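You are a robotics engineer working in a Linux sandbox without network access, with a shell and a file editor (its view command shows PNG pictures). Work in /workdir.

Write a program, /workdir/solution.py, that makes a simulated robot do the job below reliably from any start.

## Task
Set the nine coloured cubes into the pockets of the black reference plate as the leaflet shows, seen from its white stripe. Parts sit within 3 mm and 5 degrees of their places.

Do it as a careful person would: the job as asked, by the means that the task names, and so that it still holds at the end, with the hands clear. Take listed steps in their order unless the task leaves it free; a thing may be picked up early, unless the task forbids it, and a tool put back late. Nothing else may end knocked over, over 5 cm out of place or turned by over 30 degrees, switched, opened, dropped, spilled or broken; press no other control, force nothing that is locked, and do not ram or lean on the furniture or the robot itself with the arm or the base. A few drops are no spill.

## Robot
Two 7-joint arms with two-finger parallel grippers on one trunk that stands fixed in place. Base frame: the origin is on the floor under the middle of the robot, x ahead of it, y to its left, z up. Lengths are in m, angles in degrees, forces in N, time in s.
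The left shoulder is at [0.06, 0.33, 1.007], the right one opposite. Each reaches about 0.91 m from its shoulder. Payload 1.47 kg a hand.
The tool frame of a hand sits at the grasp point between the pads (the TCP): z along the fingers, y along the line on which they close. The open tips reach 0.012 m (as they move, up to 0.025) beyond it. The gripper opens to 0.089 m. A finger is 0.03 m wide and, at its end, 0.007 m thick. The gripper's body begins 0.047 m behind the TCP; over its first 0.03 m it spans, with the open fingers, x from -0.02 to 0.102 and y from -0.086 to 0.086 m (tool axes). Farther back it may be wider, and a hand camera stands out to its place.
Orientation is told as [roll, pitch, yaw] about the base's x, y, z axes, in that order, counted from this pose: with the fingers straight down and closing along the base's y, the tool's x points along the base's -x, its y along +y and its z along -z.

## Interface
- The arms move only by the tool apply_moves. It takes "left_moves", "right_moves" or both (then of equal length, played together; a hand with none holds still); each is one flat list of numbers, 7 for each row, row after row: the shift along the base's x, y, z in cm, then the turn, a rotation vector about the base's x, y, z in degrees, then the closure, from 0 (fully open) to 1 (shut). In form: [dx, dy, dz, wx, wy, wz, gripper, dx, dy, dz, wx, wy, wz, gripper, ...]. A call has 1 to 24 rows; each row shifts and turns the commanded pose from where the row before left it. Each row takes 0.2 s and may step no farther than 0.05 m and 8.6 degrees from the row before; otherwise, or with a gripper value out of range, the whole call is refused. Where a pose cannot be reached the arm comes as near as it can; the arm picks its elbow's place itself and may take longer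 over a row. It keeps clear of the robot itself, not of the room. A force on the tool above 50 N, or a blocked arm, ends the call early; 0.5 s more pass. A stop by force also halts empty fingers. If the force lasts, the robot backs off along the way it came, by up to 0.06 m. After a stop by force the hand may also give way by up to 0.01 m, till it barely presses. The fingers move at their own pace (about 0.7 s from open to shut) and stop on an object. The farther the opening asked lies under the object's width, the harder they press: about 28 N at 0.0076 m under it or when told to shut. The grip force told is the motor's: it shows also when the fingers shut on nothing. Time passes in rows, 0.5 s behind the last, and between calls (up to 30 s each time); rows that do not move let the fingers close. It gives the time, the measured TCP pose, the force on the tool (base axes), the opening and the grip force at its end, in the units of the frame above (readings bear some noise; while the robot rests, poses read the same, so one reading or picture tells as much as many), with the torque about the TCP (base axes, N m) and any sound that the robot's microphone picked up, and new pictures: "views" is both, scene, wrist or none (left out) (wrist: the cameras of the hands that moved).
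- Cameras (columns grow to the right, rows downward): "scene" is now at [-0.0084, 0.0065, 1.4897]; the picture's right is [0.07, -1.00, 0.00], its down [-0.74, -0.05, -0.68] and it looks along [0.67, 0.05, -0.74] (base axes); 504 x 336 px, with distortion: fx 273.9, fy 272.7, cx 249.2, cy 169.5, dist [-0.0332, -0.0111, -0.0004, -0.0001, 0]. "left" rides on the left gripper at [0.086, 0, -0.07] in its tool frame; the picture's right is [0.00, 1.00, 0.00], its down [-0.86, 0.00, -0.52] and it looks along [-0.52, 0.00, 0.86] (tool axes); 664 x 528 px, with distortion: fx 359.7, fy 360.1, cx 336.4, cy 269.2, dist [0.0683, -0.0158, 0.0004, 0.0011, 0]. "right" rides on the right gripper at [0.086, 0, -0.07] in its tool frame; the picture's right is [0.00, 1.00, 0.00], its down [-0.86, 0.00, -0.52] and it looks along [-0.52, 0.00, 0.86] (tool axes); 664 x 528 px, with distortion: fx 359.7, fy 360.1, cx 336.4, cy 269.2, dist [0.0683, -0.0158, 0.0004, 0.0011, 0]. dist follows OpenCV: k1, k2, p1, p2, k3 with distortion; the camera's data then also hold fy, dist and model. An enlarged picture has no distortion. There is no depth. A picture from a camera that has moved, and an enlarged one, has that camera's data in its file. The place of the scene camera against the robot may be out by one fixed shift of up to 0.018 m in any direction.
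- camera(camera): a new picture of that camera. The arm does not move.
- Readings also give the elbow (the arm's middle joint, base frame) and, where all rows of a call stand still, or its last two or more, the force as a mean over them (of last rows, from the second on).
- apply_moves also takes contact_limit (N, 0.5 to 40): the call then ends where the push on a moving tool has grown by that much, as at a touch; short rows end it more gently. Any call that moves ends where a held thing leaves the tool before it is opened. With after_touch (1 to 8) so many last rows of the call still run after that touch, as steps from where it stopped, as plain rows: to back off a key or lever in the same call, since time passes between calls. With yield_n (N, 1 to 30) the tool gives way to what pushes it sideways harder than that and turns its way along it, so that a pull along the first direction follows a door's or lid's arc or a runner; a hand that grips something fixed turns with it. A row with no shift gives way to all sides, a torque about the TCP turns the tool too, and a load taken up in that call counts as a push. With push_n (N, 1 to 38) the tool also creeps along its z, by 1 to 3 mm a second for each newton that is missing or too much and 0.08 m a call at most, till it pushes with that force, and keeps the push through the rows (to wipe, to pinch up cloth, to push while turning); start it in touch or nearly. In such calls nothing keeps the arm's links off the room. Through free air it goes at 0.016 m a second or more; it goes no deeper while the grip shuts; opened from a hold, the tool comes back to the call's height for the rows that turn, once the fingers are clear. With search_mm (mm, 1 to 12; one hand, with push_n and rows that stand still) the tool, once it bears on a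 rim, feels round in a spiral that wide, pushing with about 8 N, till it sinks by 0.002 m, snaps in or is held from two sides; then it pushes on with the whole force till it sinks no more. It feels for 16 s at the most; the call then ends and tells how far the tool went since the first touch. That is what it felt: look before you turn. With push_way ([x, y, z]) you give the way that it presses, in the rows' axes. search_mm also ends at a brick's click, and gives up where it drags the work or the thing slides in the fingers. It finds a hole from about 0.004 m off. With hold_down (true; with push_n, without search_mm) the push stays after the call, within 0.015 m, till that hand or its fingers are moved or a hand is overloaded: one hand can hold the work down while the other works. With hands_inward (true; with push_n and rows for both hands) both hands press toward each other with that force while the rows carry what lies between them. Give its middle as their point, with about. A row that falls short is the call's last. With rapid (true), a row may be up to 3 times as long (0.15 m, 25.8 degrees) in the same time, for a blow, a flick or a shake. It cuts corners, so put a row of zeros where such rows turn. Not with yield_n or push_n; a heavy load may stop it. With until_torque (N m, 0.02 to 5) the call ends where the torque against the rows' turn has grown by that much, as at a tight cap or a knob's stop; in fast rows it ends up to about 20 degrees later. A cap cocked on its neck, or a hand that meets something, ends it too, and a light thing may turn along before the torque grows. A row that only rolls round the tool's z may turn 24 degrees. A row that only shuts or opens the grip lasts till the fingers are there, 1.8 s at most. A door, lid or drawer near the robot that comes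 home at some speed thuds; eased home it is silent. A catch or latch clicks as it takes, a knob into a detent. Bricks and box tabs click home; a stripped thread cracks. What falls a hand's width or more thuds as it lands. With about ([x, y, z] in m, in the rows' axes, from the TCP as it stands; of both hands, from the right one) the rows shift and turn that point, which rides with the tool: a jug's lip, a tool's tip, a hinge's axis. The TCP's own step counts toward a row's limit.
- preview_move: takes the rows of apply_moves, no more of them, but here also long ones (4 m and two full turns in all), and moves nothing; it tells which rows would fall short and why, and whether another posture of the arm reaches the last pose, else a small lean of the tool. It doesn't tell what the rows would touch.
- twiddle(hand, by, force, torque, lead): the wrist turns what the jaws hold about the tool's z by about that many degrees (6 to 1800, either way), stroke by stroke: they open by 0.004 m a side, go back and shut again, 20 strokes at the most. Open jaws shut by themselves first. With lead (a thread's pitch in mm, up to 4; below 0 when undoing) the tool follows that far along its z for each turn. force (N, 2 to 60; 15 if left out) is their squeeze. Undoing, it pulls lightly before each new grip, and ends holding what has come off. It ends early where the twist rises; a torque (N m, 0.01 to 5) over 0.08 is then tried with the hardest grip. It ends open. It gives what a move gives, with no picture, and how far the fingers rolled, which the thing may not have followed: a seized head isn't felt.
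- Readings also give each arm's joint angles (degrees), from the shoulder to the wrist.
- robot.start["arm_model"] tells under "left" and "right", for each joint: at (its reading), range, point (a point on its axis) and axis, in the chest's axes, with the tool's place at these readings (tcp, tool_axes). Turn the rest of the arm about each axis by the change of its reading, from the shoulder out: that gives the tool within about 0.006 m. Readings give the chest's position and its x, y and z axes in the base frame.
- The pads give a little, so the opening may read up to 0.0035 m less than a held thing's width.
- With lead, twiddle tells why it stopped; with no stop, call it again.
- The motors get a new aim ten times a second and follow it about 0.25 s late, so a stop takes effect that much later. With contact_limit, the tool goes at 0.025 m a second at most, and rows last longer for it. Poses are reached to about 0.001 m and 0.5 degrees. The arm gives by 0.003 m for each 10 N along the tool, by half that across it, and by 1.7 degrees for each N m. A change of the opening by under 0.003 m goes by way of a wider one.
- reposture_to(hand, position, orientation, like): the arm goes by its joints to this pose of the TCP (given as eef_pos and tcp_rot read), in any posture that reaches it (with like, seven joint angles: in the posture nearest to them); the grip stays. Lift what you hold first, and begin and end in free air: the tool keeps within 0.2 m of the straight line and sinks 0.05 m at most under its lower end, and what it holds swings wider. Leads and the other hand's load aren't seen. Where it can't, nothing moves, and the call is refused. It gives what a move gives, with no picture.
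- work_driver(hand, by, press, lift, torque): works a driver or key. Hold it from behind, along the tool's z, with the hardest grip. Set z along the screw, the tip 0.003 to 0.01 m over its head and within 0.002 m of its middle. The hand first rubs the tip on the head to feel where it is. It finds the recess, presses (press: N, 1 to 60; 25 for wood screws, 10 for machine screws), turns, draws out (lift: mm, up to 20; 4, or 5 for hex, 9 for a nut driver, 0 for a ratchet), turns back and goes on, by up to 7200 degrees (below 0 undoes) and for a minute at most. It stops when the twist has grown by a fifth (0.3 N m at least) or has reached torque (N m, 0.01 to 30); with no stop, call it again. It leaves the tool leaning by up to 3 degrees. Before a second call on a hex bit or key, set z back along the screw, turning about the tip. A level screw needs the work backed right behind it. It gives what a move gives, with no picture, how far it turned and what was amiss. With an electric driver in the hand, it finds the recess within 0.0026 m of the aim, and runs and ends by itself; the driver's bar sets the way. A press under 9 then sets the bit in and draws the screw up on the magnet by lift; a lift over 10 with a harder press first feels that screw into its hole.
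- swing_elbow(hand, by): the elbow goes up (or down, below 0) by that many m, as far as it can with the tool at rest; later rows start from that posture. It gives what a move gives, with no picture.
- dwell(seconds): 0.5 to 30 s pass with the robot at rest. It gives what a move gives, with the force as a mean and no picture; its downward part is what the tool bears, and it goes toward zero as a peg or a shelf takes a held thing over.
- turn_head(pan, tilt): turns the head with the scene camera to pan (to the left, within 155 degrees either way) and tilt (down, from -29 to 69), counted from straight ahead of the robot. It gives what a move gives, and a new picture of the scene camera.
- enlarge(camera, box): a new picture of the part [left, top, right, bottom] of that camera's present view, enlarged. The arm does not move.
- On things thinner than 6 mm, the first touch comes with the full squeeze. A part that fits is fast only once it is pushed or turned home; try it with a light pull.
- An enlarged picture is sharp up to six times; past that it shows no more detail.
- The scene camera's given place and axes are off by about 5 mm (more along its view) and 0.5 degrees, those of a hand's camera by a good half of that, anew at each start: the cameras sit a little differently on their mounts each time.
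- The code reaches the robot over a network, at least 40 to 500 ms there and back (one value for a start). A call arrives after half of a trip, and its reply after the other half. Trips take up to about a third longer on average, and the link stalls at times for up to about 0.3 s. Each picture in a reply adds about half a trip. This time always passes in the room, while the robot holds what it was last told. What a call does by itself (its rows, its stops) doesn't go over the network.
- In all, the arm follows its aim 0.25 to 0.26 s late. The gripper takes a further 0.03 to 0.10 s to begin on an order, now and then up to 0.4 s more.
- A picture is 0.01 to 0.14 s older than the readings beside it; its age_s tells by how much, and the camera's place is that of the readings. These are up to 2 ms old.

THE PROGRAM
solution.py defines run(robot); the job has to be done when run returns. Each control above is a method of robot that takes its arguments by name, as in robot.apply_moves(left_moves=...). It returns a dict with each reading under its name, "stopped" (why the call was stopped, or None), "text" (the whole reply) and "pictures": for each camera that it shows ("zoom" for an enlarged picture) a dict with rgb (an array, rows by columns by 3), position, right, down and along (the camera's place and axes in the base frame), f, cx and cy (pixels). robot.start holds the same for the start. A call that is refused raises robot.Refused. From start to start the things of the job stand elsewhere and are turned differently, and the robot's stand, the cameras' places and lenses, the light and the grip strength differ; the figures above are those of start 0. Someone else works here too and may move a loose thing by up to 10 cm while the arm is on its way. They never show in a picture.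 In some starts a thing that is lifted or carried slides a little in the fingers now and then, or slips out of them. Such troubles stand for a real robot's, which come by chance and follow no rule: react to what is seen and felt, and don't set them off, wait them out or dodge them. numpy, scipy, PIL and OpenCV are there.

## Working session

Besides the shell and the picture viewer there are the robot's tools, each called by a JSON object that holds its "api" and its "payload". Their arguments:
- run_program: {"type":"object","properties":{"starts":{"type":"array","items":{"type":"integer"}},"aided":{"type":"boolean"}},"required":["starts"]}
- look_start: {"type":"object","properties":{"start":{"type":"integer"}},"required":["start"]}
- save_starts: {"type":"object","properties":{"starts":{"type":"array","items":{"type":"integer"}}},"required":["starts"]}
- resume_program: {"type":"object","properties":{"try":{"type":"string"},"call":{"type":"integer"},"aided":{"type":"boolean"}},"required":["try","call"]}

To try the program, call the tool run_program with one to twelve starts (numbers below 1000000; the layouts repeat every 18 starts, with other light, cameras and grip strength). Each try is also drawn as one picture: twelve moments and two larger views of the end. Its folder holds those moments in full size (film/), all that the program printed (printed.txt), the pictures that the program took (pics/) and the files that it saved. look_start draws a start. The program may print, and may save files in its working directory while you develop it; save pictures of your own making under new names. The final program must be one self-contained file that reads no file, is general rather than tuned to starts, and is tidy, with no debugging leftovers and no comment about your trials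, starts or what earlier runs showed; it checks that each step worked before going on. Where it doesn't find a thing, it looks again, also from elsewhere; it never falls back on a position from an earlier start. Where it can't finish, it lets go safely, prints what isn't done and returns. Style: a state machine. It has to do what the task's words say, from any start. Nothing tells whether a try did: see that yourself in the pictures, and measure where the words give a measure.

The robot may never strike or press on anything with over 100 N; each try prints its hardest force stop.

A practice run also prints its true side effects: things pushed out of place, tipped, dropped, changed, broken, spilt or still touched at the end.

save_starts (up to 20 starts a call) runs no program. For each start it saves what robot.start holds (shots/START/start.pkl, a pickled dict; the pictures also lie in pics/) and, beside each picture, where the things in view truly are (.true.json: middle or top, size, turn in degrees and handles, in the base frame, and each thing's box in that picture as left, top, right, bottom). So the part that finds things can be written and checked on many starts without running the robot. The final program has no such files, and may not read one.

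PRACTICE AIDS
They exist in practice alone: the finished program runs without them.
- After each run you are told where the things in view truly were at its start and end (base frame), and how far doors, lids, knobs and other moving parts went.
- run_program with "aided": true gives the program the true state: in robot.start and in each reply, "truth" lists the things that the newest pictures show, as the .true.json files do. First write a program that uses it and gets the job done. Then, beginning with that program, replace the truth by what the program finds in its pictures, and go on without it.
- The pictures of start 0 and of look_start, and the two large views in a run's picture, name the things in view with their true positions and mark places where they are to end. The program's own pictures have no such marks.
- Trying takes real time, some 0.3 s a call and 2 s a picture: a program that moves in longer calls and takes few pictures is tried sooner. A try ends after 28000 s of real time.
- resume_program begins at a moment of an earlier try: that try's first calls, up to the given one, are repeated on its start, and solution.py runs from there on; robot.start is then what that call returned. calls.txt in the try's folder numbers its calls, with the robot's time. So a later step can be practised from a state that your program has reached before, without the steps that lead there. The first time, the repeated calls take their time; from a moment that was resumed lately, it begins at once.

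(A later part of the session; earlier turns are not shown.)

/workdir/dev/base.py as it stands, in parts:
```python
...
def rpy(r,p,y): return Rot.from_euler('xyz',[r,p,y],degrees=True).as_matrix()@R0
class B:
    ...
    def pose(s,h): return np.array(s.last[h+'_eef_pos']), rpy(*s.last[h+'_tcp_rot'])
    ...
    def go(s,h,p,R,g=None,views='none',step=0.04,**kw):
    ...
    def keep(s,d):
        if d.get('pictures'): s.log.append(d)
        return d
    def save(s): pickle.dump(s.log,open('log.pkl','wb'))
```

{"api": "run_program", "payload": {"starts": [0], "aided": true}}

```text
start 0: the program ran to its end; ended at 20 s after 17 calls; force stops 0; side effects: none; picture: runs/003_start0/film.png
truly, at the start (base frame, m): reference plate middle [0.584, 0.27, 0.859], turned 172.0 degrees; reference cube middle [0.671, -0.227, 0.865], turned 177.0 degrees; reference cube middle [0.638, -0.103, 0.869], turned -88.0 degrees; reference cube middle [0.473, -0.102, 0.865], turned 157.0 degrees; reference cube middle [0.551, -0.196, 0.865], turned 34.0 degrees; reference cube middle [0.611, -0.205, 0.865], turned -100.0 degrees; reference cube middle [0.471, 0.086, 0.865], turned -73.0 degrees; reference cube middle [0.586, -0.103, 0.869], turned -95.0 degrees; reference cube middle [0.594, -0.031, 0.869], turned -18.0 degrees; reference cube middle [0.633, 0.047, 0.869], turned -168.0 degrees; shallow tray middle [0.585, -0.035, 0.857], turned -90.0 degrees
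truly, at the end (base frame, m): reference plate middle [0.584, 0.27, 0.859], turned 172.0 degrees; reference cube middle [0.671, -0.227, 0.865], turned 177.0 degrees; reference cube middle [0.638, -0.103, 0.869], turned -88.0 degrees; reference cube middle [0.473, -0.102, 0.865], turned 157.0 degrees; reference cube middle [0.551, -0.196, 0.865], turned 34.0 degrees; reference cube middle [0.611, -0.205, 0.865], turned -100.0 degrees; reference cube middle [0.471, 0.086, 0.865], turned -73.0 degrees; reference cube middle [0.586, -0.103, 0.869], turned -95.0 degrees; reference cube middle [0.594, -0.031, 0.869], turned -18.0 degrees; reference cube middle [0.633, 0.047, 0.869], turned -168.0 degrees; screwdriver button middle [0.725, -0.312, 0.965], slid to -0.0 (shut 0.0, open 0.002)
truly, parts that move: black lens turns from 0 (shut) to 120 (open) degrees: 60 at the start, 60 to 60 on the way, 60 at the end; screwdriver button slides from 0 (shut) to 2 (open) mm: -0 at the start, -0 to -0 on the way, -0 at the end
joint 1 at its end (1 is at the shoulder); short by 0.113 m and 0.0 degrees; no clear posture reaches the last pose from here; it does with the tool turned by [-11.0, -11.0, 0.0] degrees about the base axes)', 'truth': [{'name': 'reference plate', 'centre': [0.584, 0.27, 0.859], 'size': [0.149, 0.161, 0.019], 'yaw': 172.0, 'tilt': 0, 'foot_top_z': [0.85, 0.869]}, {'name': 'reference cube', 'centre': [0.671, -0.227, 0.865], 'size': [0.03, 0.03, 0.03], 'yaw': 177.0, 'tilt': 0, 'foot_top_z': [0.85, 0.88]}, {'name': 'reference cube', 'centre': [0.638, -0.103, 0.869], 'size': [0.03, 0.03, 0.03], 'yaw': -88.0, 'tilt': 0, 'foot_top_z': [0.854, 0.884]}, {'name': 'reference cube', 'centre': [0.473, -0.102, 0.865], 'size': [0.03, 0.03, 0.03], 'yaw': 157.0, 'tilt':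 0, 'foot_top_z': [0.85, 0.88]}, {'name': 'reference cube', 'centre': [0.551, -0.196, 0.865], 'size': [0.03, 0.03, 0.03], 'yaw': 34.0, 'tilt': 0, 'foot_top_z': [0.85, 0.88]}, {'name': 'reference cube', 'centre': [0.611, -0.205, 0.865], 'size': [0.03, 0.03, 0.03], 'yaw': -100.0, 'tilt': 0, 'foot_top_z': [0.85, 0.88]}, {'name': 'reference cube', 'centre': [0.471, 0.086, 0.865], 'size': [0.03, 0.03, 0.03], 'yaw': -73.0, 'tilt': 0, 'foot_top_z': [0.85, 0.88]}, {'name': 'reference cube', 'centre': [0.586, -0.103, 0.869], 'size': [0.03, 0.03, 0.03], 'yaw': -95.0, 'tilt': 0, 'foot_top_z': [0.854, 0.884]}, {'name': 'reference cube', 'centre': [0.594, -0.031, 0.869], 'size': [0.03, 0.03, 0.03], 'yaw': -18.0, 'tilt': 0, 'foot_top_z': [0.854, 0.884]}, {'name': 'reference cube', 'centre': [0.633, 0.047, 0.869], 'size': [0.03, 0.03, 0.03], 'yaw': -168.0, 'tilt': 0, 'foot_top_z': [0.854, 0.884]}, {'name': 'leaflet', 'centre': [0.799, 0.092, 0.983], 'size': [0.42, 0.193, 0.265], 'yaw': -92.0, 'tilt': 0, 'foot_top_z': [0.85, 1.115]}, {'name': 'data cable', 'centre': [0.778, 0.465, 0.969], 'corners': [[0.861, 0.434, 1.054], [0.713, 0.524, 0.91], [0.711, 0.471, 0.926], [0.861, 0.426, 1.064]], 'top_z': 1.064}, {'name': 'shallow tray', 'centre': [0.585, -0.035, 0.857], 'size': [0.225, 0.175, 0.014], 'yaw': -90.0, 'tilt': 0, 'foot_top_z': [0.85, 0.864]}, {'name': 'black lens', 'centre': [0.856, 0.358, 1.116], 'handles': [[0.856, 0.356, 1.114]], 'moves': 'turns', 'axis': [-0.2, -0.75, -0.63], 'pivot': [0.858, 0.364, 1.121], 'now': 60.0, 'shut_open': [0.0, 120.0]}], 'pictures': {}}
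go left [0.35 0.5  1.15] err [-2.1 -1.4  0.3] [ 0.1  0.2 -0.2] None t 18.9 [61.6, -56.5, -43.8, 106.9, -39.4, 114.8, -165.3] [-1.6, -0.4, 0.4] 0.0888
```

```bash
cd /workdir; ls runs/003_start0 runs/003_start0/pics; python3 - <<'E'
import re
t=open('runs/003_start0/printed.txt').read()
for l in t.split('\n'):
    l=re.sub(r"'truth': \[.*\]","",l)
    if l.startswith("[{'name'"): continue
    print(l[:600])
E
cat runs/003_start0/calls.txt | cut -c1-200
```

```text
runs/003_start0:
calls.txt
film
film.png
log.pkl
pics
printed.txt
solution.py

runs/003_start0/pics:
000_left.json
000_left.png
000_right.json
000_right.png
000_scene.json
000_scene.png
002_left.json
002_left.png
002_scene.json
002_scene.png
003_zoom.json
003_zoom.png
004_left.json
004_left.png
004_scene.json
004_scene.png
005_left.json
005_left.png
005_scene.json
005_scene.png
006_left.json
006_left.png
006_scene.json
006_scene.png
007_zoom.json
007_zoom.png
014_scene.json
014_scene.png
015_zoom.json
015_zoom.png
016_zoom.json
016_zoom.png
017_zoom.json
017_zoom.png
['Refused', 'start']
go right [ 0.35 -0.45  1.15] err [ 0.6 -0.2  0.3] [0.2 0.  0.1] None t 2.5 [54.8, -50.0, -40.3, 110.9, -31.3, 108.4, -164.8] [-0.7, 0.0, 0.8] 0.0889
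[[-0.85536426  0.         -0.51802701]
 [ 0.          1.          0.        ]
 [ 0.51802701  0.         -0.85536426]]
go left [0.5913 0.27   0.9846] err [-0.8  0.5  0.8] [-0.  -0.  -0.2] None t 4.8 [163.9, -58.6, -118.0, 41.2, -37.1, 126.4, -155.7] [0.2, 0.2, 0.5] 0.0891
t: 4.8
left_eef_pos: [0.5905, 0.2705, 0.9854]
left_tcp_rot: [0.0, 31.2, -0.2]
left_contact_force: [0.2, 0.2, 0.5]
left_wrist_torque: [-0.02, 0.02, 0.0]
left_width: 0.0891
left_gripper_force: 0.0
left_joint angles: [163.9, -58.6, -118.0, 41.2, -37.1, 126.4, -155.7]
left_elbow: [0.3255, 0.3575, 1.1382]
right_eef_pos: [0.3505, -0.4501, 1.1502]
right_tcp_rot: [0.0, 0.0, 0.0]
right_contact_force: [0.9, -0.5, -0.2]
right_wrist_torque: [0.02, 0.0, -0.02]
right_width: 0.0889
right_gripper_force: 0.2
right_joint angles: [54.7, -49.9, -40.2, 111.0, -31.4, 108.4, -164.7]
right_elbow: [-0.0263, -0.513, 1.2272]
left joints allow a turn about the tool's z of: [20.0, -340.0]
chest position: [0.0001, -0.0002, 1.007]
chest axes: [[1.0, -0.0001, 0.0], [0.0001, 1.0, 0.0], [0.0, 0.0, 1.0]]
head pan, tilt: [4.0, 47.5]
{'position': array([0.5528, 0.2709, 1.0903]), 'right': array([4.2e-03, 1.0e+00, 2.0e-04]), 'down': array([ 1.    , -0.0042, -0.0019]), 'along': array([-1.9e-03,  2.0e-04, -1.0e+00]), 'f': 733.3, 'cx': 325.1, 'cy': 180.7, 'age_s': 0.108} (524, 664, 3) dict_keys(['stopped', 'text', '2.04 times; it has an f, cx and cy of its own', 'truth', 'pictures'])
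go left [0.584 0.27  0.929] err [-0.4 -0.3 -1.1] [0.2 0.4 0.1] None t 7.0 [123.2, -40.7, -100.3, 104.3, -42.2, 73.0, -144.8] [-1.0, -0.2, -0.4] 0.0891
go left [0.584 0.27  0.899] err [ 1.  -0.9  0.5] [-0.27 -0.47  0.1 ] None t 8.4 [123.3, -43.0, -101.8, 107.1, -45.5, 69.0, -151.1] [-0.1, -0.4, 0.0] 0.0395
go left [0.584 0.27  0.929] err [-0.8  0.8  1.1] [-0.01 -0.22  0.2 ] None t 11.2 [126.1, -30.4, -108.7, 106.1, -31.5, 66.5, -91.6] [0.7, -0.7, -0.5] 0.0395
go left [0.584 0.27  0.929] err [ 0.8  0.8 -0.7] [ 0.  -0.1  0. ] None t 14.2 [122.7, -40.3, -100.2, 104.7, -42.0, 72.2, -145.3] [-0.5, 0.3, 0.4] 0.0395
(0.75, 0.15) left hand would fall short: row 1 (row 1: joint 1 at its end (1 is at the shoulder); short by 0.008 m and 0.0 degrees; another posture of the arm reaches the last pose) {'stopped': None, 'left hand would fall short': 'row 1 (row 1: joint 1 at its end (1 is at the shoulder); short by 0.008 m and 0.0 degrees; another posture of the arm reaches the last pose)', , 'pictures': {}}
(0.78, 0.33) left hand would fall short: row 1 (row 1: joint 1, 7 at its end (1 is at the shoulder); short by 0.008 m and 0.0 degrees; no clear posture reaches the last pose from here; it does with the tool turned by [0.0, -15.0, 0.0] degrees about the base axes) {'stopped': None, 'left hand would fall short': 'row 1 (row 1: joint 1, 7 at its end (1 is at the shoulder); short by 0.008 m and 0.0 degrees; no clear posture reaches the last pose from here; it does with the tool turned by [0.0, -15.0, 0.0] degrees about the base axes)', , 'pictures': {}}
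(0.7, 0) left hand would fall short: row 1 (row 1: joint 1 at its end (1 is at the shoulder); short by 0.047 m and 0.0 degrees; no clear posture reaches the last pose from here; it does with the tool turned by [0.0, -15.0, 0.0] degrees about the base axes) {'stopped': None, 'left hand would fall short': 'row 1 (row 1: joint 1 at its end (1 is at the shoulder); short by 0.047 m and 0.0 degrees; no clear posture reaches the last pose from here; it does with the tool turned by [0.0, -15.0, 0.0] degrees about the base axes)', , 'pictures': {}}
(0.5, -0.2) left hand would fall short: row 1 (row 1: joint 1 at its end (1 is at the shoulder); short by 0.121 m and 0.0 degrees; another posture of the arm reaches the last pose) {'stopped': None, 'left hand would fall short': 'row 1 (row 1: joint 1 at its end (1 is at the shoulder); short by 0.121 m and 0.0 degrees; another posture of the arm reaches the last pose)', , 'pictures': {}}
(0.6, -0.15) left hand would fall short: row 1 (row 1: joint 1 at its end (1 is at the shoulder); short by 0.113 m and 0.0 degrees; no clear posture reaches the last pose from here; it does with the tool turned by [-11.0, -11.0, 0.0] degrees about the base axes) {'stopped': None, 'left hand would fall short': 'row 1 (row 1: joint 1 at its end (1 is at the shoulder); short by 0.113 m and 0.0 degrees; no clear posture reaches the last pose from here; it does with the tool turned by [-11.0, -11.0, 0.0] degrees about the base axes)', , 'pictures': {}}
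go left [0.35 0.5  1.15] err [-2.1 -1.4  0.3] [ 0.1  0.2 -0.2] None t 18.9 [61.6, -56.5, -43.8, 106.9, -39.4, 114.8, -165.3] [-1.6, -0.4, 0.4] 0.0888

1 2.5 s apply_moves
2 4.8 s apply_moves
3 5.3 s enlarge
4 7.0 s apply_moves
5 8.4 s apply_moves
6 11.2 s apply_moves
7 11.7 s enlarge
8 14.2 s apply_moves
9 14.4 s preview_move
10 14.7 s preview_move
11 14.9 s preview_move
12 15.2 s preview_move
13 15.4 s preview_move
14 18.9 s apply_moves
15 19.3 s enlarge
16 19.7 s enlarge
17 20.0 s enlarge
```

View /workdir/runs/003_start0/film.png

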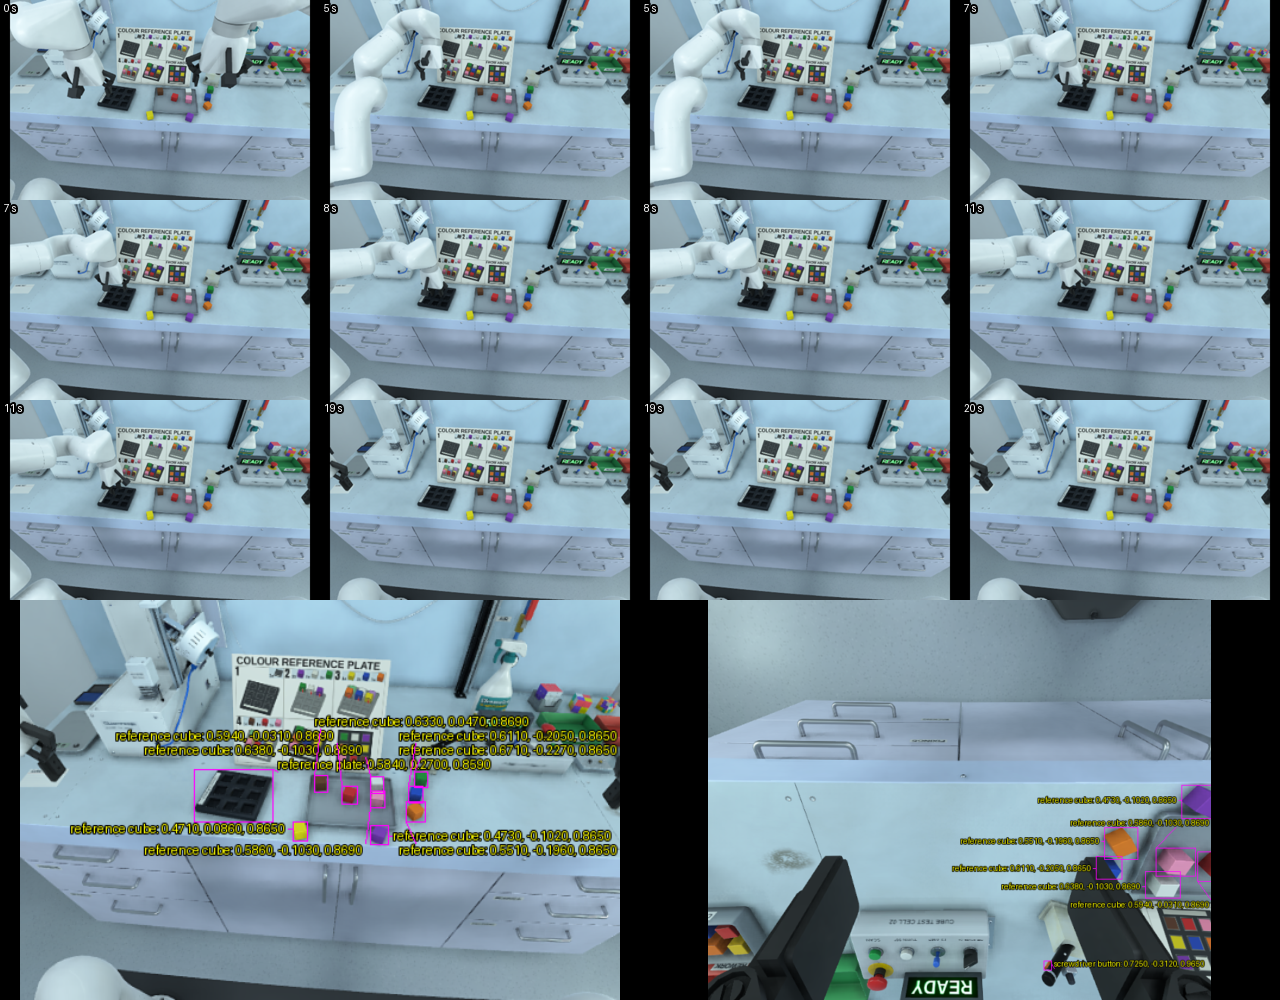

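```bash
cd /workdir; cat > dev/tile.py <<'E'
import sys, cv2, numpy as np
out=sys.argv[1]; cols=int(sys.argv[2]); w=int(sys.argv[3]); fs=sys.argv[4:]
ims=[]
for f in fs:
    im=cv2.imread(f); h=int(w*528/664); s=min(w/im.shape[1],h/im.shape[0])
    im=cv2.resize(im,None,fx=s,fy=s,interpolation=cv2.INTER_AREA if s<1 else cv2.INTER_CUBIC)
    c=np.zeros((h,w,3),np.uint8); c[:min(h,im.shape[0]),:min(w,im.shape[1])]=im[:h,:w]
    cv2.putText(c,'/'.join(f.split('/')[-3:]).replace('/pics','')[:-4][-32:],(3,14),0,0.45,(0,255,255),1)
    ims.append(c)
while len(ims)%cols: ims.append(np.zeros_like(ims[0]))
cv2.imwrite(out,np.vstack([np.hstack(ims[i:i+cols]) for i in range(0,len(ims),cols)]))
E
P=runs/003_start0/pics; python3 dev/tile.py dev/t.png 2 664 $P/003_zoom.png $P/004_left.png $P/005_left.png $P/006_left.png; python3 dev/tile.py dev/t2.png 2 664 $P/007_zoom.png $P/015_zoom.png $P/016_zoom.png $P/017_zoom.png
```

```text
(no output)
```

View /workdir/dev/t.png

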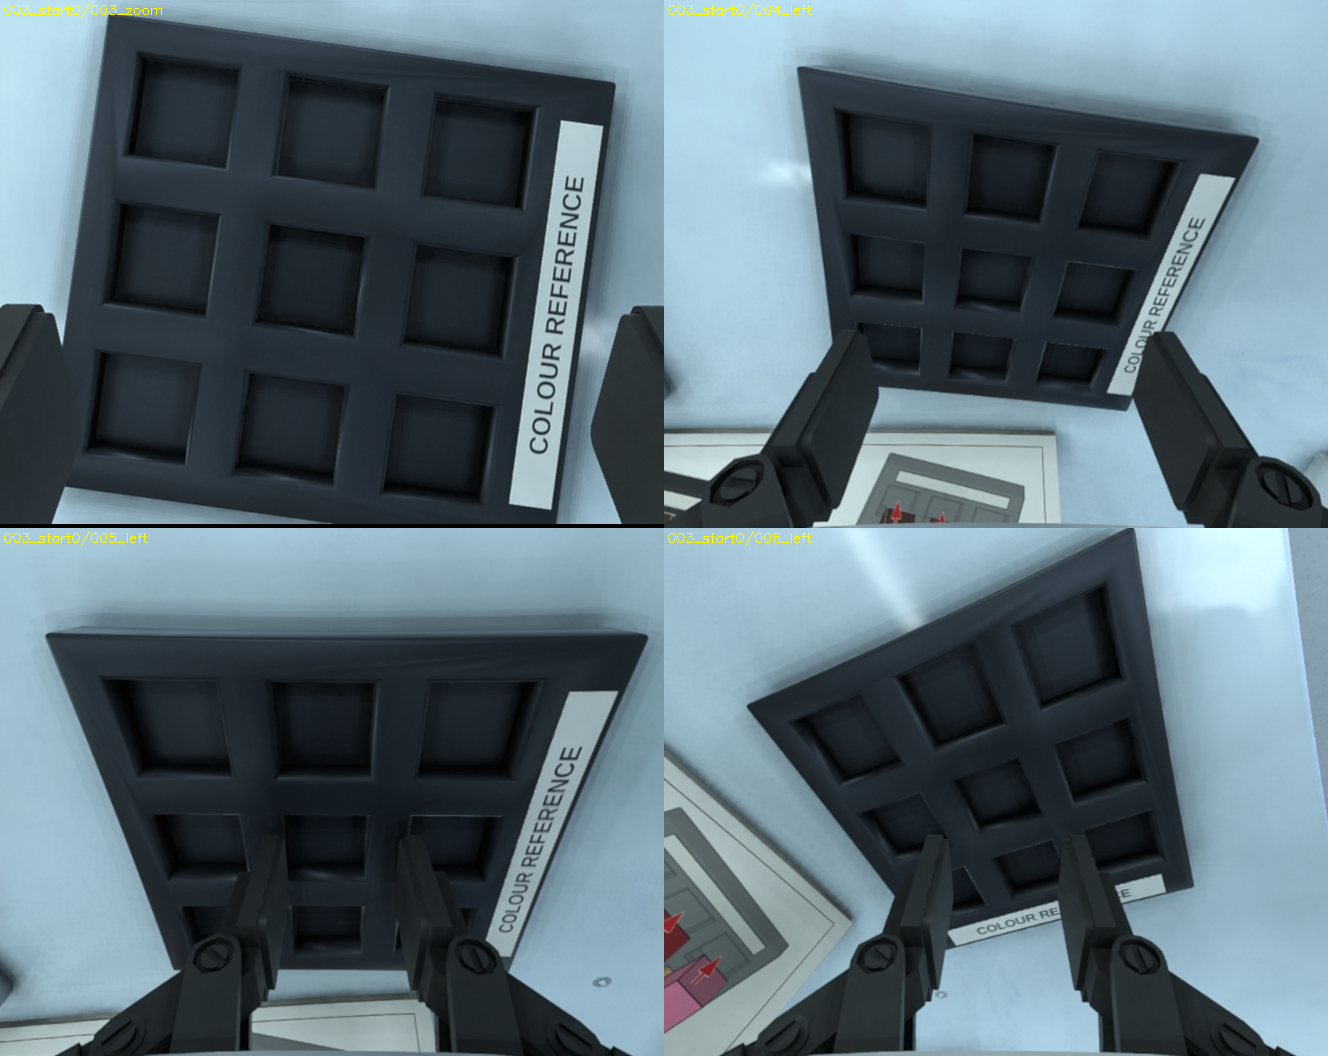

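View /workdir/dev/t2.png

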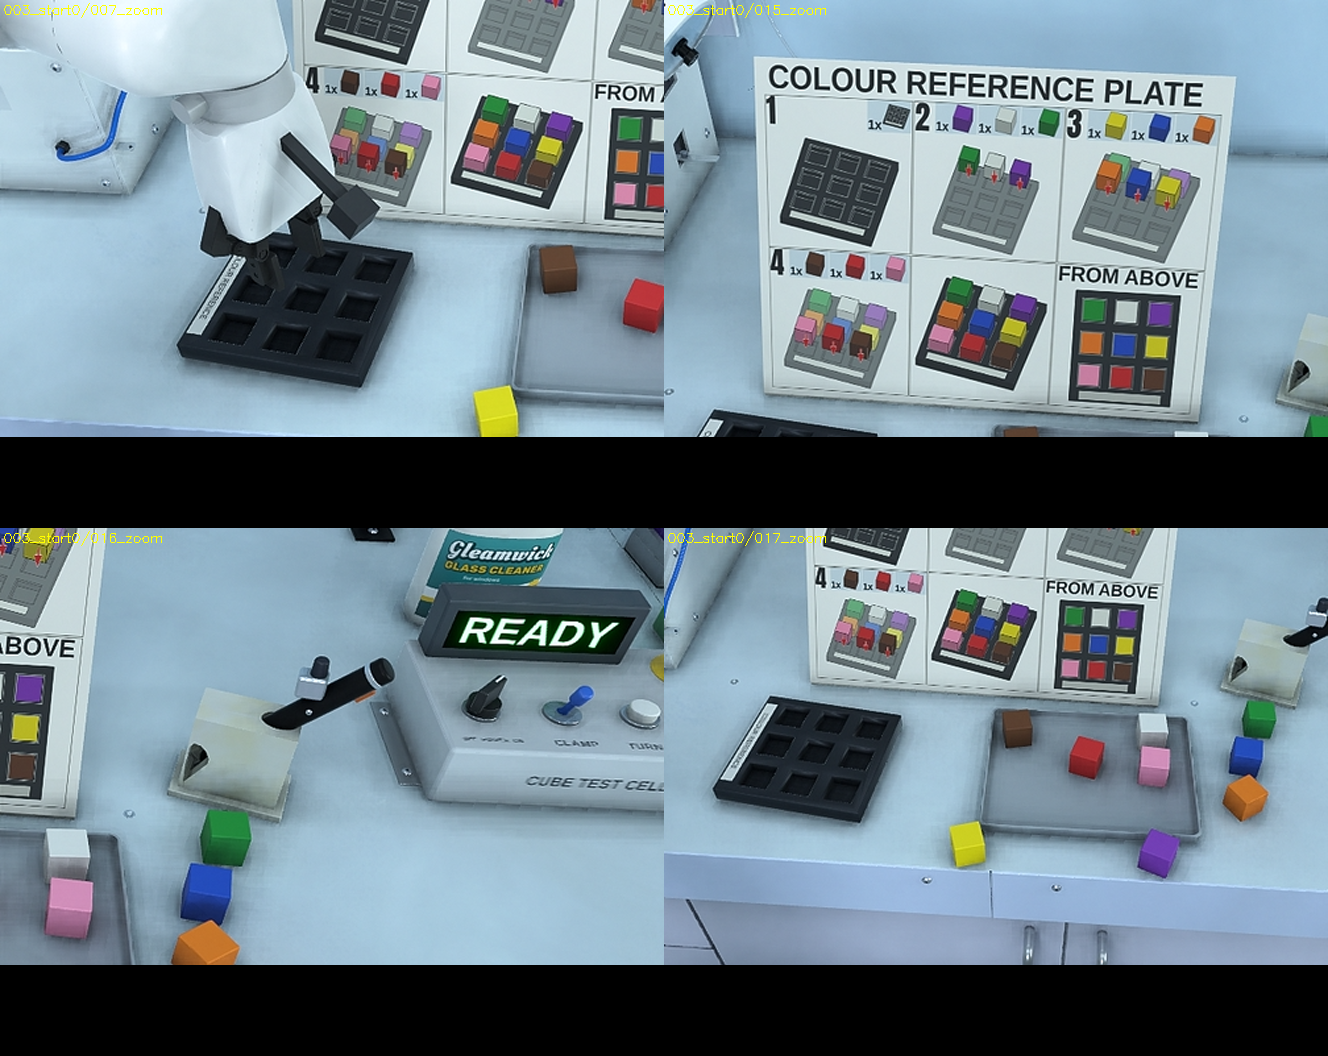

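```bash
cd /workdir; cat > dev/meas.py <<'E'
import cv2, numpy as np, json
im=cv2.imread('runs/003_start0/pics/002_left.png'); c=json.load(open('runs/003_start0/pics/002_left.json'))
imz=cv2.imread('runs/003_start0/pics/003_zoom.png'); cz=json.load(open('runs/003_start0/pics/003_zoom.json'))
def rect(im,c,ctr,yaw,z,res=0.0002,half=0.095):
    n=int(2*half/res); u=(np.arange(n)-n/2+.5)*res
    X,Y=np.meshgrid(u,-u); a=np.radians(yaw)
    P=np.stack([ctr[0]+X*np.cos(a)-Y*np.sin(a),ctr[1]+X*np.sin(a)+Y*np.cos(a),X*0+z],-1)-c['position']
    x=P@c['right']/(P@c['along']); y=P@c['down']/(P@c['along'])
    if 'dist' in c:
        k1,k2,p1,p2,k3=c['dist']; r=x*x+y*y; k=1+k1*r+k2*r*r
        x,y=x*k+2*p1*x*y+p2*(r+2*x*x),y*k+p1*(r+2*y*y)+2*p2*x*y
    return cv2.remap(im,(x*c['f']+c['cx']).astype('f4'),(y*c.get('fy',c['f'])+c['cy']).astype('f4'),cv2.INTER_CUBIC)
r=rect(imz,cz,(0.584,0.27),172,0.869)
g=(np.clip(r/255.,0,1)**0.5*255*1.2).clip(0,255).astype('u1')
for k in range(-9,10):
    p=int(475+k*50); cv2.line(g,(p,0),(p,12),(0,0,255),1); cv2.line(g,(0,p),(12,p),(0,0,255),1)
cv2.imwrite('dev/t.png',g)
gr=r.mean(2)
np.set_printoptions(linewidth=200,precision=0,suppress=True)
import matplotlib; matplotlib.use('agg'); import matplotlib.pyplot as plt
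f,ax=plt.subplots(2,figsize=(15,8)); u=(np.arange(950)-474.5)*.2
for a,b in [(180,260),(420,480),(640,700)]: ax[0].plot(u,gr[a:b].mean(0))
for a,b in [(220,280),(440,500),(660,720)]: ax[1].plot(-u,gr[:,a:b].mean(1))
for a in ax: a.set_ylim(0,90); a.set_xticks(range(-90,91,5)); a.grid()
plt.tight_layout(); plt.savefig('dev/t2.png')
E
python3 dev/meas.py
```

```text
Traceback (most recent call last):
  File "/workdir/dev/meas.py", line 20, in <module>
    import matplotlib; matplotlib.use('agg'); import matplotlib.pyplot as plt
    ^^^^^^^^^^^^^^^^^
ModuleNotFoundError: No module named 'matplotlib'
```

View /workdir/dev/t.png

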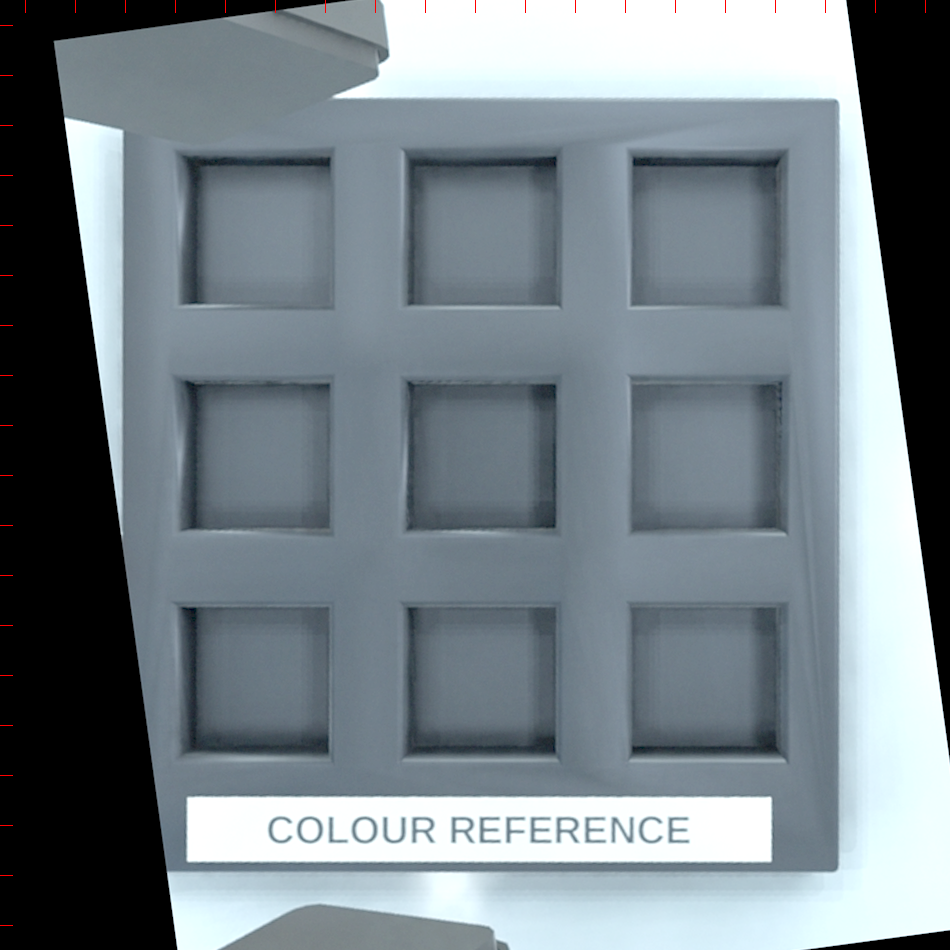

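```bash
cd /workdir; cat > dev/kin.py <<'E'
import numpy as np
from scipy.spatial.transform import Rotation as Rot
def axrot(a,t):
    K=np.array([[0,-a[2],a[1]],[a[2],0,-a[0]],[-a[1],a[0],0]]); return np.eye(3)+np.sin(t)*K+(1-np.cos(t))*K@K
class Kin:
    def __init__(s,start,h):
        m=start['arm_model'][h]; c=np.array(start['chest position'])
        s.at=np.array(m['at']); s.rng=np.array(m['range']); s.pt=np.array(m['point'])+c
        s.ax=np.array(m['axis']); s.ax/=np.linalg.norm(s.ax,axis=1)[:,None]
        s.tcp=np.array(m['tcp'])+c; s.R=np.array(m['tool_axes']).T
    def fk(s,q):
        R=np.eye(3); t=np.zeros(3); P=[];A=[]
        for p,a,d in zip(s.pt,s.ax,np.radians(q-s.at)):
            P.append(R@p+t); A.append(R@a)
            Q=axrot(a,d); t=t+R@(p-Q@p); R=R@Q
        return R@s.tcp+t,R@s.R,np.array(P),np.array(A)
    def ik(s,p,R,q0,n=80,margin=3):
        q=np.array(q0,float)
        for i in range(n):
            x,Q,P,A=s.fk(q)
            e=np.r_[p-x,0.3*Rot.from_matrix(R@Q.T).as_rotvec()]
            if np.linalg.norm(e)<2e-4: break
            J=np.vstack([np.cross(A,x-P).T,0.3*A.T])
            dq=np.degrees(J.T@np.linalg.solve(J@J.T+1e-4*np.eye(6),e))
            q=np.clip(q+dq*min(1,15/abs(dq).max()),s.rng[:,0]+margin,s.rng[:,1]-margin)
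        return q,np.linalg.norm(e)
E
cat > dev/k1.py <<'E'
import sys; sys.path.insert(0,'dev')
from kin import *; from base import *
import json
np.set_printoptions(precision=4,suppress=True,linewidth=200)
d=pickle.load(open('shots/0/start.pkl','rb'))
for h in ['left','right']:
    K=Kin(d,h); x,R,P,A=K.fk(np.zeros(7)); print(h,x,R,P,A,sep='\n')
K=Kin(d,'left')
for q,p in [([163.9, -58.6, -118.0, 41.2, -37.1, 126.4, -155.7],[0.5905, 0.2705, 0.9854]),([126.1, -30.4, -108.7, 106.1, -31.5, 66.5, -91.6],[0.5832,0.2708,0.9301]),([61.6, -56.5, -43.8, 106.9, -39.4, 114.8, -165.3],[0.3479,0.4986,1.1503])]:
    print(K.fk(np.array(q))[0]-p)
for z in [0.88,0.92,0.96,1.0,1.05]:
  out=[]
  for lean in [0,5,10,15,20]:
    q=np.array([-40,45,80,100,-40,70,-140.])
    for r in np.arange(0.6,0.9,0.004):
        q2,e=K.ik(np.array([0.06+r,0.33,z]),rpy(0,-lean,0),q)
        if e>5e-4: break
        q=q2
    out.append(r-0.004)
  print(z,np.array(out),q.round())
for s in range(18):
    th={}
    for c in ['scene','left','right']:
        for t in json.load(open(f'shots/{s}/pics/000_{c}.true.json'))['things']: th[(t['name'],tuple(t.get('centre',[0])))]=t
    pl=[t for t in th.values() if t['name']=='reference plate'][0]; a=np.radians(pl['yaw']); Q=np.array([[np.cos(a),-np.sin(a)],[np.sin(a),np.cos(a)]])
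    pk=np.array([pl['centre'][:2]+Q@[i*.047,j*.047+.006] for i in(-1,0,1) for j in(-1,0,1)])
    cu=np.array([t['centre'][:2] for t in th.values() if t['name']=='reference cube'])
    L=np.linalg.norm(cu-[.06,.33],axis=1); Rr=np.linalg.norm(cu-[.06,-.33],axis=1)
    print(s,'pocket max L %.3f'%np.linalg.norm(pk-[.06,.33],axis=1).max(),'cube worst best-arm %.3f'%np.minimum(L,Rr).max(),'n left<0.70',(L<.70).sum())
E
python3 dev/k1.py
```

```text
left
[-0.0411  0.3299  1.8894]
[[-1.     -0.0003 -0.    ]
 [ 0.0003 -1.     -0.    ]
 [-0.     -0.      1.    ]]
[[ 0.06    0.3298  1.007 ]
 [ 0.06    0.3298  1.007 ]
 [ 0.06    0.3298  1.3   ]
 [ 0.1124  0.3298  1.3   ]
 [ 0.0349  0.3298  1.6426]
 [ 0.0349  0.3298  1.6426]
 [-0.0411  0.3299  1.7396]]
[[ 0.      0.     -1.    ]
 [-0.0001  1.      0.    ]
 [ 0.0001 -0.0001 -1.    ]
 [ 0.0001  1.     -0.    ]
 [ 0.0001 -0.0001 -1.    ]
 [ 0.0002  1.      0.    ]
 [ 0.      0.     -1.    ]]
right
[-0.0409 -0.3302  1.8893]
[[-1.     -0.0001  0.0001]
 [ 0.0001 -1.      0.    ]
 [ 0.0001  0.      1.    ]]
[[ 0.06   -0.3302  1.007 ]
 [ 0.06   -0.3302  1.007 ]
 [ 0.06   -0.3303  1.3   ]
 [ 0.1125 -0.3303  1.3   ]
 [ 0.035  -0.3302  1.6425]
 [ 0.035  -0.3302  1.6425]
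 [-0.0409 -0.3302  1.7395]]
[[ 0.      0.      1.    ]
 [ 0.      1.      0.    ]
 [ 0.      0.      1.    ]
 [ 0.0001  1.     -0.    ]
 [ 0.     -0.      1.    ]
 [-0.      1.     -0.    ]
 [ 0.0001  0.      1.    ]]
[-0.0001 -0.0005 -0.0001]
[ 0.0001 -0.0008 -0.0001]
[-0.0001 -0.0002 -0.0004]
0.88 [0.712 0.732 0.756 0.776 0.796] [ -14.   75.   58.   32.  -59.   68. -167.]
0.92 [0.704 0.724 0.748 0.772 0.792] [ -12.   73.   58.   27.  -58.   73. -169.]
0.96 [0.692 0.716 0.736 0.76  0.784] [ -10.   70.   59.   23.  -57.   77. -170.]
1.0 [0.676 0.7   0.724 0.748 0.772] [ -12.   66.   60.   26.  -57.   80. -170.]
1.05 [0.656 0.68  0.704 0.728 0.752] [ -15.   60.   62.   30.  -56.   84. -168.]
0 pocket max L 0.577 cube worst best-arm 0.639 n left<0.70 5
1 pocket max L 0.541 cube worst best-arm 0.602 n left<0.70 8
2 pocket max L 0.606 cube worst best-arm 0.616 n left<0.70 5
3 pocket max L 0.574 cube worst best-arm 0.622 n left<0.70 7
4 pocket max L 0.487 cube worst best-arm 0.572 n left<0.70 8
5 pocket max L 0.724 cube worst best-arm 0.707 n left<0.70 2
6 pocket max L 0.654 cube worst best-arm 0.703 n left<0.70 4
7 pocket max L 0.660 cube worst best-arm 0.708 n left<0.70 2
8 pocket max L 0.709 cube worst best-arm 0.712 n left<0.70 2
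9 pocket max L 0.518 cube worst best-arm 0.569 n left<0.70 6
10 pocket max L 0.709 cube worst best-arm 0.656 n left<0.70 3
11 pocket max L 0.653 cube worst best-arm 0.657 n left<0.70 1
12 pocket max L 0.628 cube worst best-arm 0.617 n left<0.70 3
13 pocket max L 0.607 cube worst best-arm 0.547 n left<0.70 7
14 pocket max L 0.524 cube worst best-arm 0.575 n left<0.70 7
15 pocket max L 0.638 cube worst best-arm 0.686 n left<0.70 3
16 pocket max L 0.704 cube worst best-arm 0.721 n left<0.70 2
17 pocket max L 0.534 cube worst best-arm 0.615 n left<0.70 6
```

```bash
cd /workdir; cat dev/base.py dev/kin.py > solution.py; cat >> solution.py <<'E'
def run(robot):
    b=B(robot); K={h:Kin(robot.start,h) for h in ('left','right')}
    def repo(h,p,e,seed):
        q,err=K[h].ik(np.array(p),rpy(*e),seed)
        try:
            t=b.last['t']
            b.last=robot.reposture_to(hand=h,position=list(p),orientation=list(e),like=[float(x) for x in q])
            print('repo',h,p,e,q.round(),err.round(4),'->',b.last[h+'_joint angles'],b.last[h+'_eef_pos'],b.last[h+'_tcp_rot'],b.last['stopped'],round(b.last['t']-t,1),b.last[h+'_elbow'])
        except robot.Refused as x: print('refused',h,p,q.round(),x)
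    repo('left',[0.32,0.52,1.12],[0,0,0],[-60,20,30,120,-10,60,-170])
    repo('left',[0.32,0.52,1.12],[0,0,45],[-60,20,30,120,-10,60,-150])
    repo('right',[0.32,-0.52,1.12],[0,0,-45],[-60,20,30,120,-10,60,-150])
    b.keep(robot.camera(camera='scene'))
    P=np.array([0.584,0.27,0.869])
    for p,e in [([0,0,0.13],[0,0,0]),([0,0,0.07],[0,0,-8]),([0,0,0.07],[0,0,45]),([-0.02,0,0.08],[0,0,90]),([-0.04,0,0.12],[0,0,135]),([0,0,0.08],[0,-15,30]),([-0.02,0,0.08],[15,0,30]),([-0.02,0,0.08],[-15,10,30])]:
        b.go('left',P+p,rpy(*e),views='wrist')
    # small steps
    tgt=P+[0,0,0.06]; R=rpy(0,0,20)
    b.go('left',tgt,R,g=0.6)
    for i in range(3): b.go('left',tgt,R)
    for d in [(0.03,0,0),(0.03,0,0),(0,0.03,0),(0,0.03,0),(0,0,0.03),(0,0,0),(0,0,0),(0.1,0,0),(-0.1,0,0),(0,0,-1),(0,0,-1)]:
        p0=b.pose('left')[0]
        b.last=robot.apply_moves(left_moves=[*d,0,0,0,0.6]); print(d,np.round((b.pose('left')[0]-p0)*1000,1),b.last['left_tcp_rot'],b.last['t'])
    # finger length by touch, on the bench in front of the plate
    for g in (0.0,0.5,0.66,1.0):
        b.go('left',[0.47,0.27,0.93],rpy(0,0,20),g=g)
        b.go('left',[0.47,0.27,0.885],rpy(0,0,20),g=g)
        b.go('left',[0.47,0.27,0.855],rpy(0,0,20),g=g,step=0.002,contact_limit=3)
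    b.go('left',[0.47,0.27,0.98],rpy(0,0,20),g=0.5)
    for p,y in [([0.5,-0.15,0.98],0),([0.6,-0.05,0.98],0),([0.62,0.1,0.98],-10),([0.45,0.1,0.98],-20),([0.45,0.1,0.98],60),([0.40,0.12,1.05],0)]:
        b.go('left',p,rpy(0,0,y)); print(b.last['left_elbow'])
    robot.turn_head(pan=15,tilt=35)
    for y,g in [(0,0.5),(0,0.0),(90,0.5),(180,0.5)]:
        b.go('left',[0.40,0.12,1.15],rpy(0,0,y),g=g,views='scene')
        b.keep(robot.enlarge(camera='scene',box=[120,0,390,230]))
    b.go('left',[0.32,0.52,1.12],rpy(0,0,45))
    for p,y in [([0.5,-0.25,1.0],0),([0.63,-0.25,1.0],0),([0.6,-0.05,1.0],10),([0.5,0.05,1.0],-20),([0.5,-0.3,1.0],-70)]:
        b.go('right',p,rpy(0,0,y),views='wrist'); print(b.last['right_elbow'])
    b.save()
E
```

```text
(no output)
```

{"api": "run_program", "payload": {"starts": [0]}}

```text
start 0: the program ran to its end; ended at 105 s after 61 calls; force stops 0; side effects: none; picture: runs/004_start0/film.png
truly, at the start (base frame, m): reference plate middle [0.584, 0.27, 0.859], turned 172.0 degrees; reference cube middle [0.671, -0.227, 0.865], turned 177.0 degrees; reference cube middle [0.638, -0.103, 0.869], turned -88.0 degrees; reference cube middle [0.473, -0.102, 0.865], turned 157.0 degrees; reference cube middle [0.551, -0.196, 0.865], turned 34.0 degrees; reference cube middle [0.611, -0.205, 0.865], turned -100.0 degrees; reference cube middle [0.471, 0.086, 0.865], turned -73.0 degrees; reference cube middle [0.586, -0.103, 0.869], turned -95.0 degrees; reference cube middle [0.594, -0.031, 0.869], turned -18.0 degrees; reference cube middle [0.633, 0.047, 0.869], turned -168.0 degrees; shallow tray middle [0.585, -0.035, 0.857], turned -90.0 degrees
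truly, at the end (base frame, m): reference plate middle [0.584, 0.27, 0.859], turned 172.0 degrees; reference cube middle [0.671, -0.227, 0.865], turned 177.0 degrees; reference cube middle [0.638, -0.103, 0.869], turned -88.0 degrees; reference cube middle [0.473, -0.102, 0.865], turned 157.0 degrees; reference cube middle [0.551, -0.196, 0.865], turned 34.0 degrees; reference cube middle [0.611, -0.205, 0.865], turned -100.0 degrees; reference cube middle [0.471, 0.086, 0.865], turned -73.0 degrees; reference cube middle [0.586, -0.103, 0.869], turned -95.0 degrees; reference cube middle [0.594, -0.031, 0.869], turned -18.0 degrees; reference cube middle [0.633, 0.047, 0.869], turned -168.0 degrees; electric screwdriver middle [0.741, -0.261, 0.938], turned 72.0 degrees; screwdriver stand middle [0.747, -0.243, 0.889], turned -108.0 degrees; shallow tray middle [0.585, -0.035, 0.857], turned -90.0 degrees
truly, parts that move: black lens turns from 0 (shut) to 120 (open) degrees: 60 at the start, 60 to 60 on the way, 60 at the end; left cupboard door turns from 0 (shut) to 100 (open) degrees: 0 at the start, 0 to 0 on the way, 0 at the end; power switch turns from 0 (shut) to 90 (open) degrees: 90 at the start, 90 to 90 on the way, 90 at the end; clamp switch turns from -25 (shut) to 25 (open) degrees: -25 at the start, -25 to -25 on the way, -25 at the end; turn button slides from 0 (shut) to 4 (open) mm: -0 at the start, -0 to -0 on the way, -0 at the end; screwdriver button slides from 0 (shut) to 2 (open) mm: -0 at the start, -0 to -0 on the way, -0 at the end; screwdriver bit turns from 0 (shut) to 360 (open) degrees: 0 at the start, 0 to 0 on the way, 0 at the end
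0.0438
[0.2475, 0.1934, 1.1909]
go left [ 0.6  -0.05  0.98] err [ 2.2 -1.1 -1.6] [-0.1  0.1  0. ] None t 66.9 [19.2, 46.2, 32.1, 52.9, -22.5, 85.9, -135.6] [-0.4, 0.2, 1.2] 0.0438
[0.2825, 0.2253, 1.1769]
go left [0.62 0.1  0.98] err [1.1 0.9 0.2] [ 0.16 -0.23 -0.1 ] None t 68.8 [-3.2, 30.8, 35.4, 78.5, -18.1, 76.1, -157.5] [0.5, 0.3, 1.1] 0.0438
[0.2454, 0.3099, 1.2371]
go left [0.45 0.1  0.98] err [-1.7  1.  -1.1] [-0.25  0.2   0.2 ] None t 70.7 [-13.0, -5.2, 42.1, 119.3, 4.3, 64.8, -172.7] [0.3, -0.2, 0.5] 0.0438
[0.0795, 0.2966, 1.3031]
go left [0.45 0.1  0.98] err [ 1.7 -1.4  1.7] [ 0.01  0.22 -0.  ] None t 73.4 [-14.6, -4.3, 44.0, 117.9, 3.4, 65.5, -92.1] [0.2, -0.3, -0.2] 0.0438
[0.0855, 0.2993, 1.3037]
go left [0.4  0.12 1.05] err [-0.4 -0.3 -0.6] [-0.  -0.1 -0.2] None t 76.0 [-9.2, -19.6, 35.0, 119.2, 11.3, 77.2, -158.6] [0.2, -1.2, 0.4] 0.0438
[0.0093, 0.2894, 1.2946]
go left [0.4  0.12 1.15] err [-1.   1.3  0.9] [-0.  -0.1 -0.1] None t 78.8 [-11.1, -17.0, 34.4, 100.5, 9.4, 93.5, -157.4] [-0.6, 0.8, -0.1] 0.0438
go left [0.4  0.12 1.15] err [-0.1 -0.8 -0.2] [ 0.1 -0.  -0.1] None t 80.8 [-11.0, -16.6, 34.7, 100.3, 9.3, 93.4, -157.0] [0.6, -0.6, 0.2] 0.0888
go left [0.4  0.12 1.15] err [ 1.3  1.1 -0.8] [ 0.1 -0.4  0.1] None t 84.4 [-27.5, -21.3, 45.7, 100.4, 14.9, 94.3, -72.5] [0.7, -0.2, 0.2] 0.0439
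go left [0.4  0.12 1.15] err [-0.8  0.3  0. ] [-0.1 -0.1  0.3] None t 88.1 [-49.4, -33.5, 55.2, 99.2, 27.6, 100.1, 6.3] [0.8, -0.4, 0.2] 0.0439
go left [0.32 0.52 1.12] err [ 0.3 -0.6 -1.1] [-0.42  0.28 -0.1 ] None t 92.9 [-18.2, -29.7, -12.6, 118.7, -6.0, 90.8, -164.4] [0.8, 0.1, 0.7] 0.0439
go right [ 0.5  -0.25  1.  ] err [-1.1  0.1 -0.7] [ 0.1 -0.1 -0.1] None t 96.2 [-14.3, -6.2, 23.5, 117.9, 2.7, 67.7, -171.8] [0.0, 0.0, 0.1] 0.0889
[0.082, -0.3161, 1.3021]
go right [ 0.63 -0.25  1.  ] err [ 0.1 -1.8  0.3] [ 0.1  0.1 -0.1] None t 97.8 [-10.7, 21.2, 23.1, 85.7, -8.3, 74.9, -166.8] [0.1, 0.6, 0.5] 0.0889
[0.2145, -0.3364, 1.2642]
go right [ 0.6  -0.05  1.  ] err [ 1.4 -0.6  0.6] [-0.2  -0.03 -0.1 ] None t 100.7 [7.3, 30.3, 28.8, 73.9, -14.5, 79.5, -154.5] [-0.2, 0.5, -0.3] 0.0889
[0.2447, -0.281, 1.2362]
go right [0.5  0.05 1.  ] err [-0.8  3.1  1.7] [-0.22 -0.03  0.1 ] None t 102.5 [19.1, 23.8, 28.4, 82.9, -11.5, 76.4, -111.9] [-0.2, 1.1, -0.2] 0.0889
[0.2037, -0.2545, 1.2549]
go right [ 0.5 -0.3  1. ] err [ 0.5  0.3 -0.6] [ 0.07 -0.19  0.1 ] None t 105.2 [-6.1, -6.7, 9.5, 118.8, 1.3, 67.6, -107.2] [0.7, -0.1, -0.6] 0.0889
[0.0785, -0.3213, 1.304]
```

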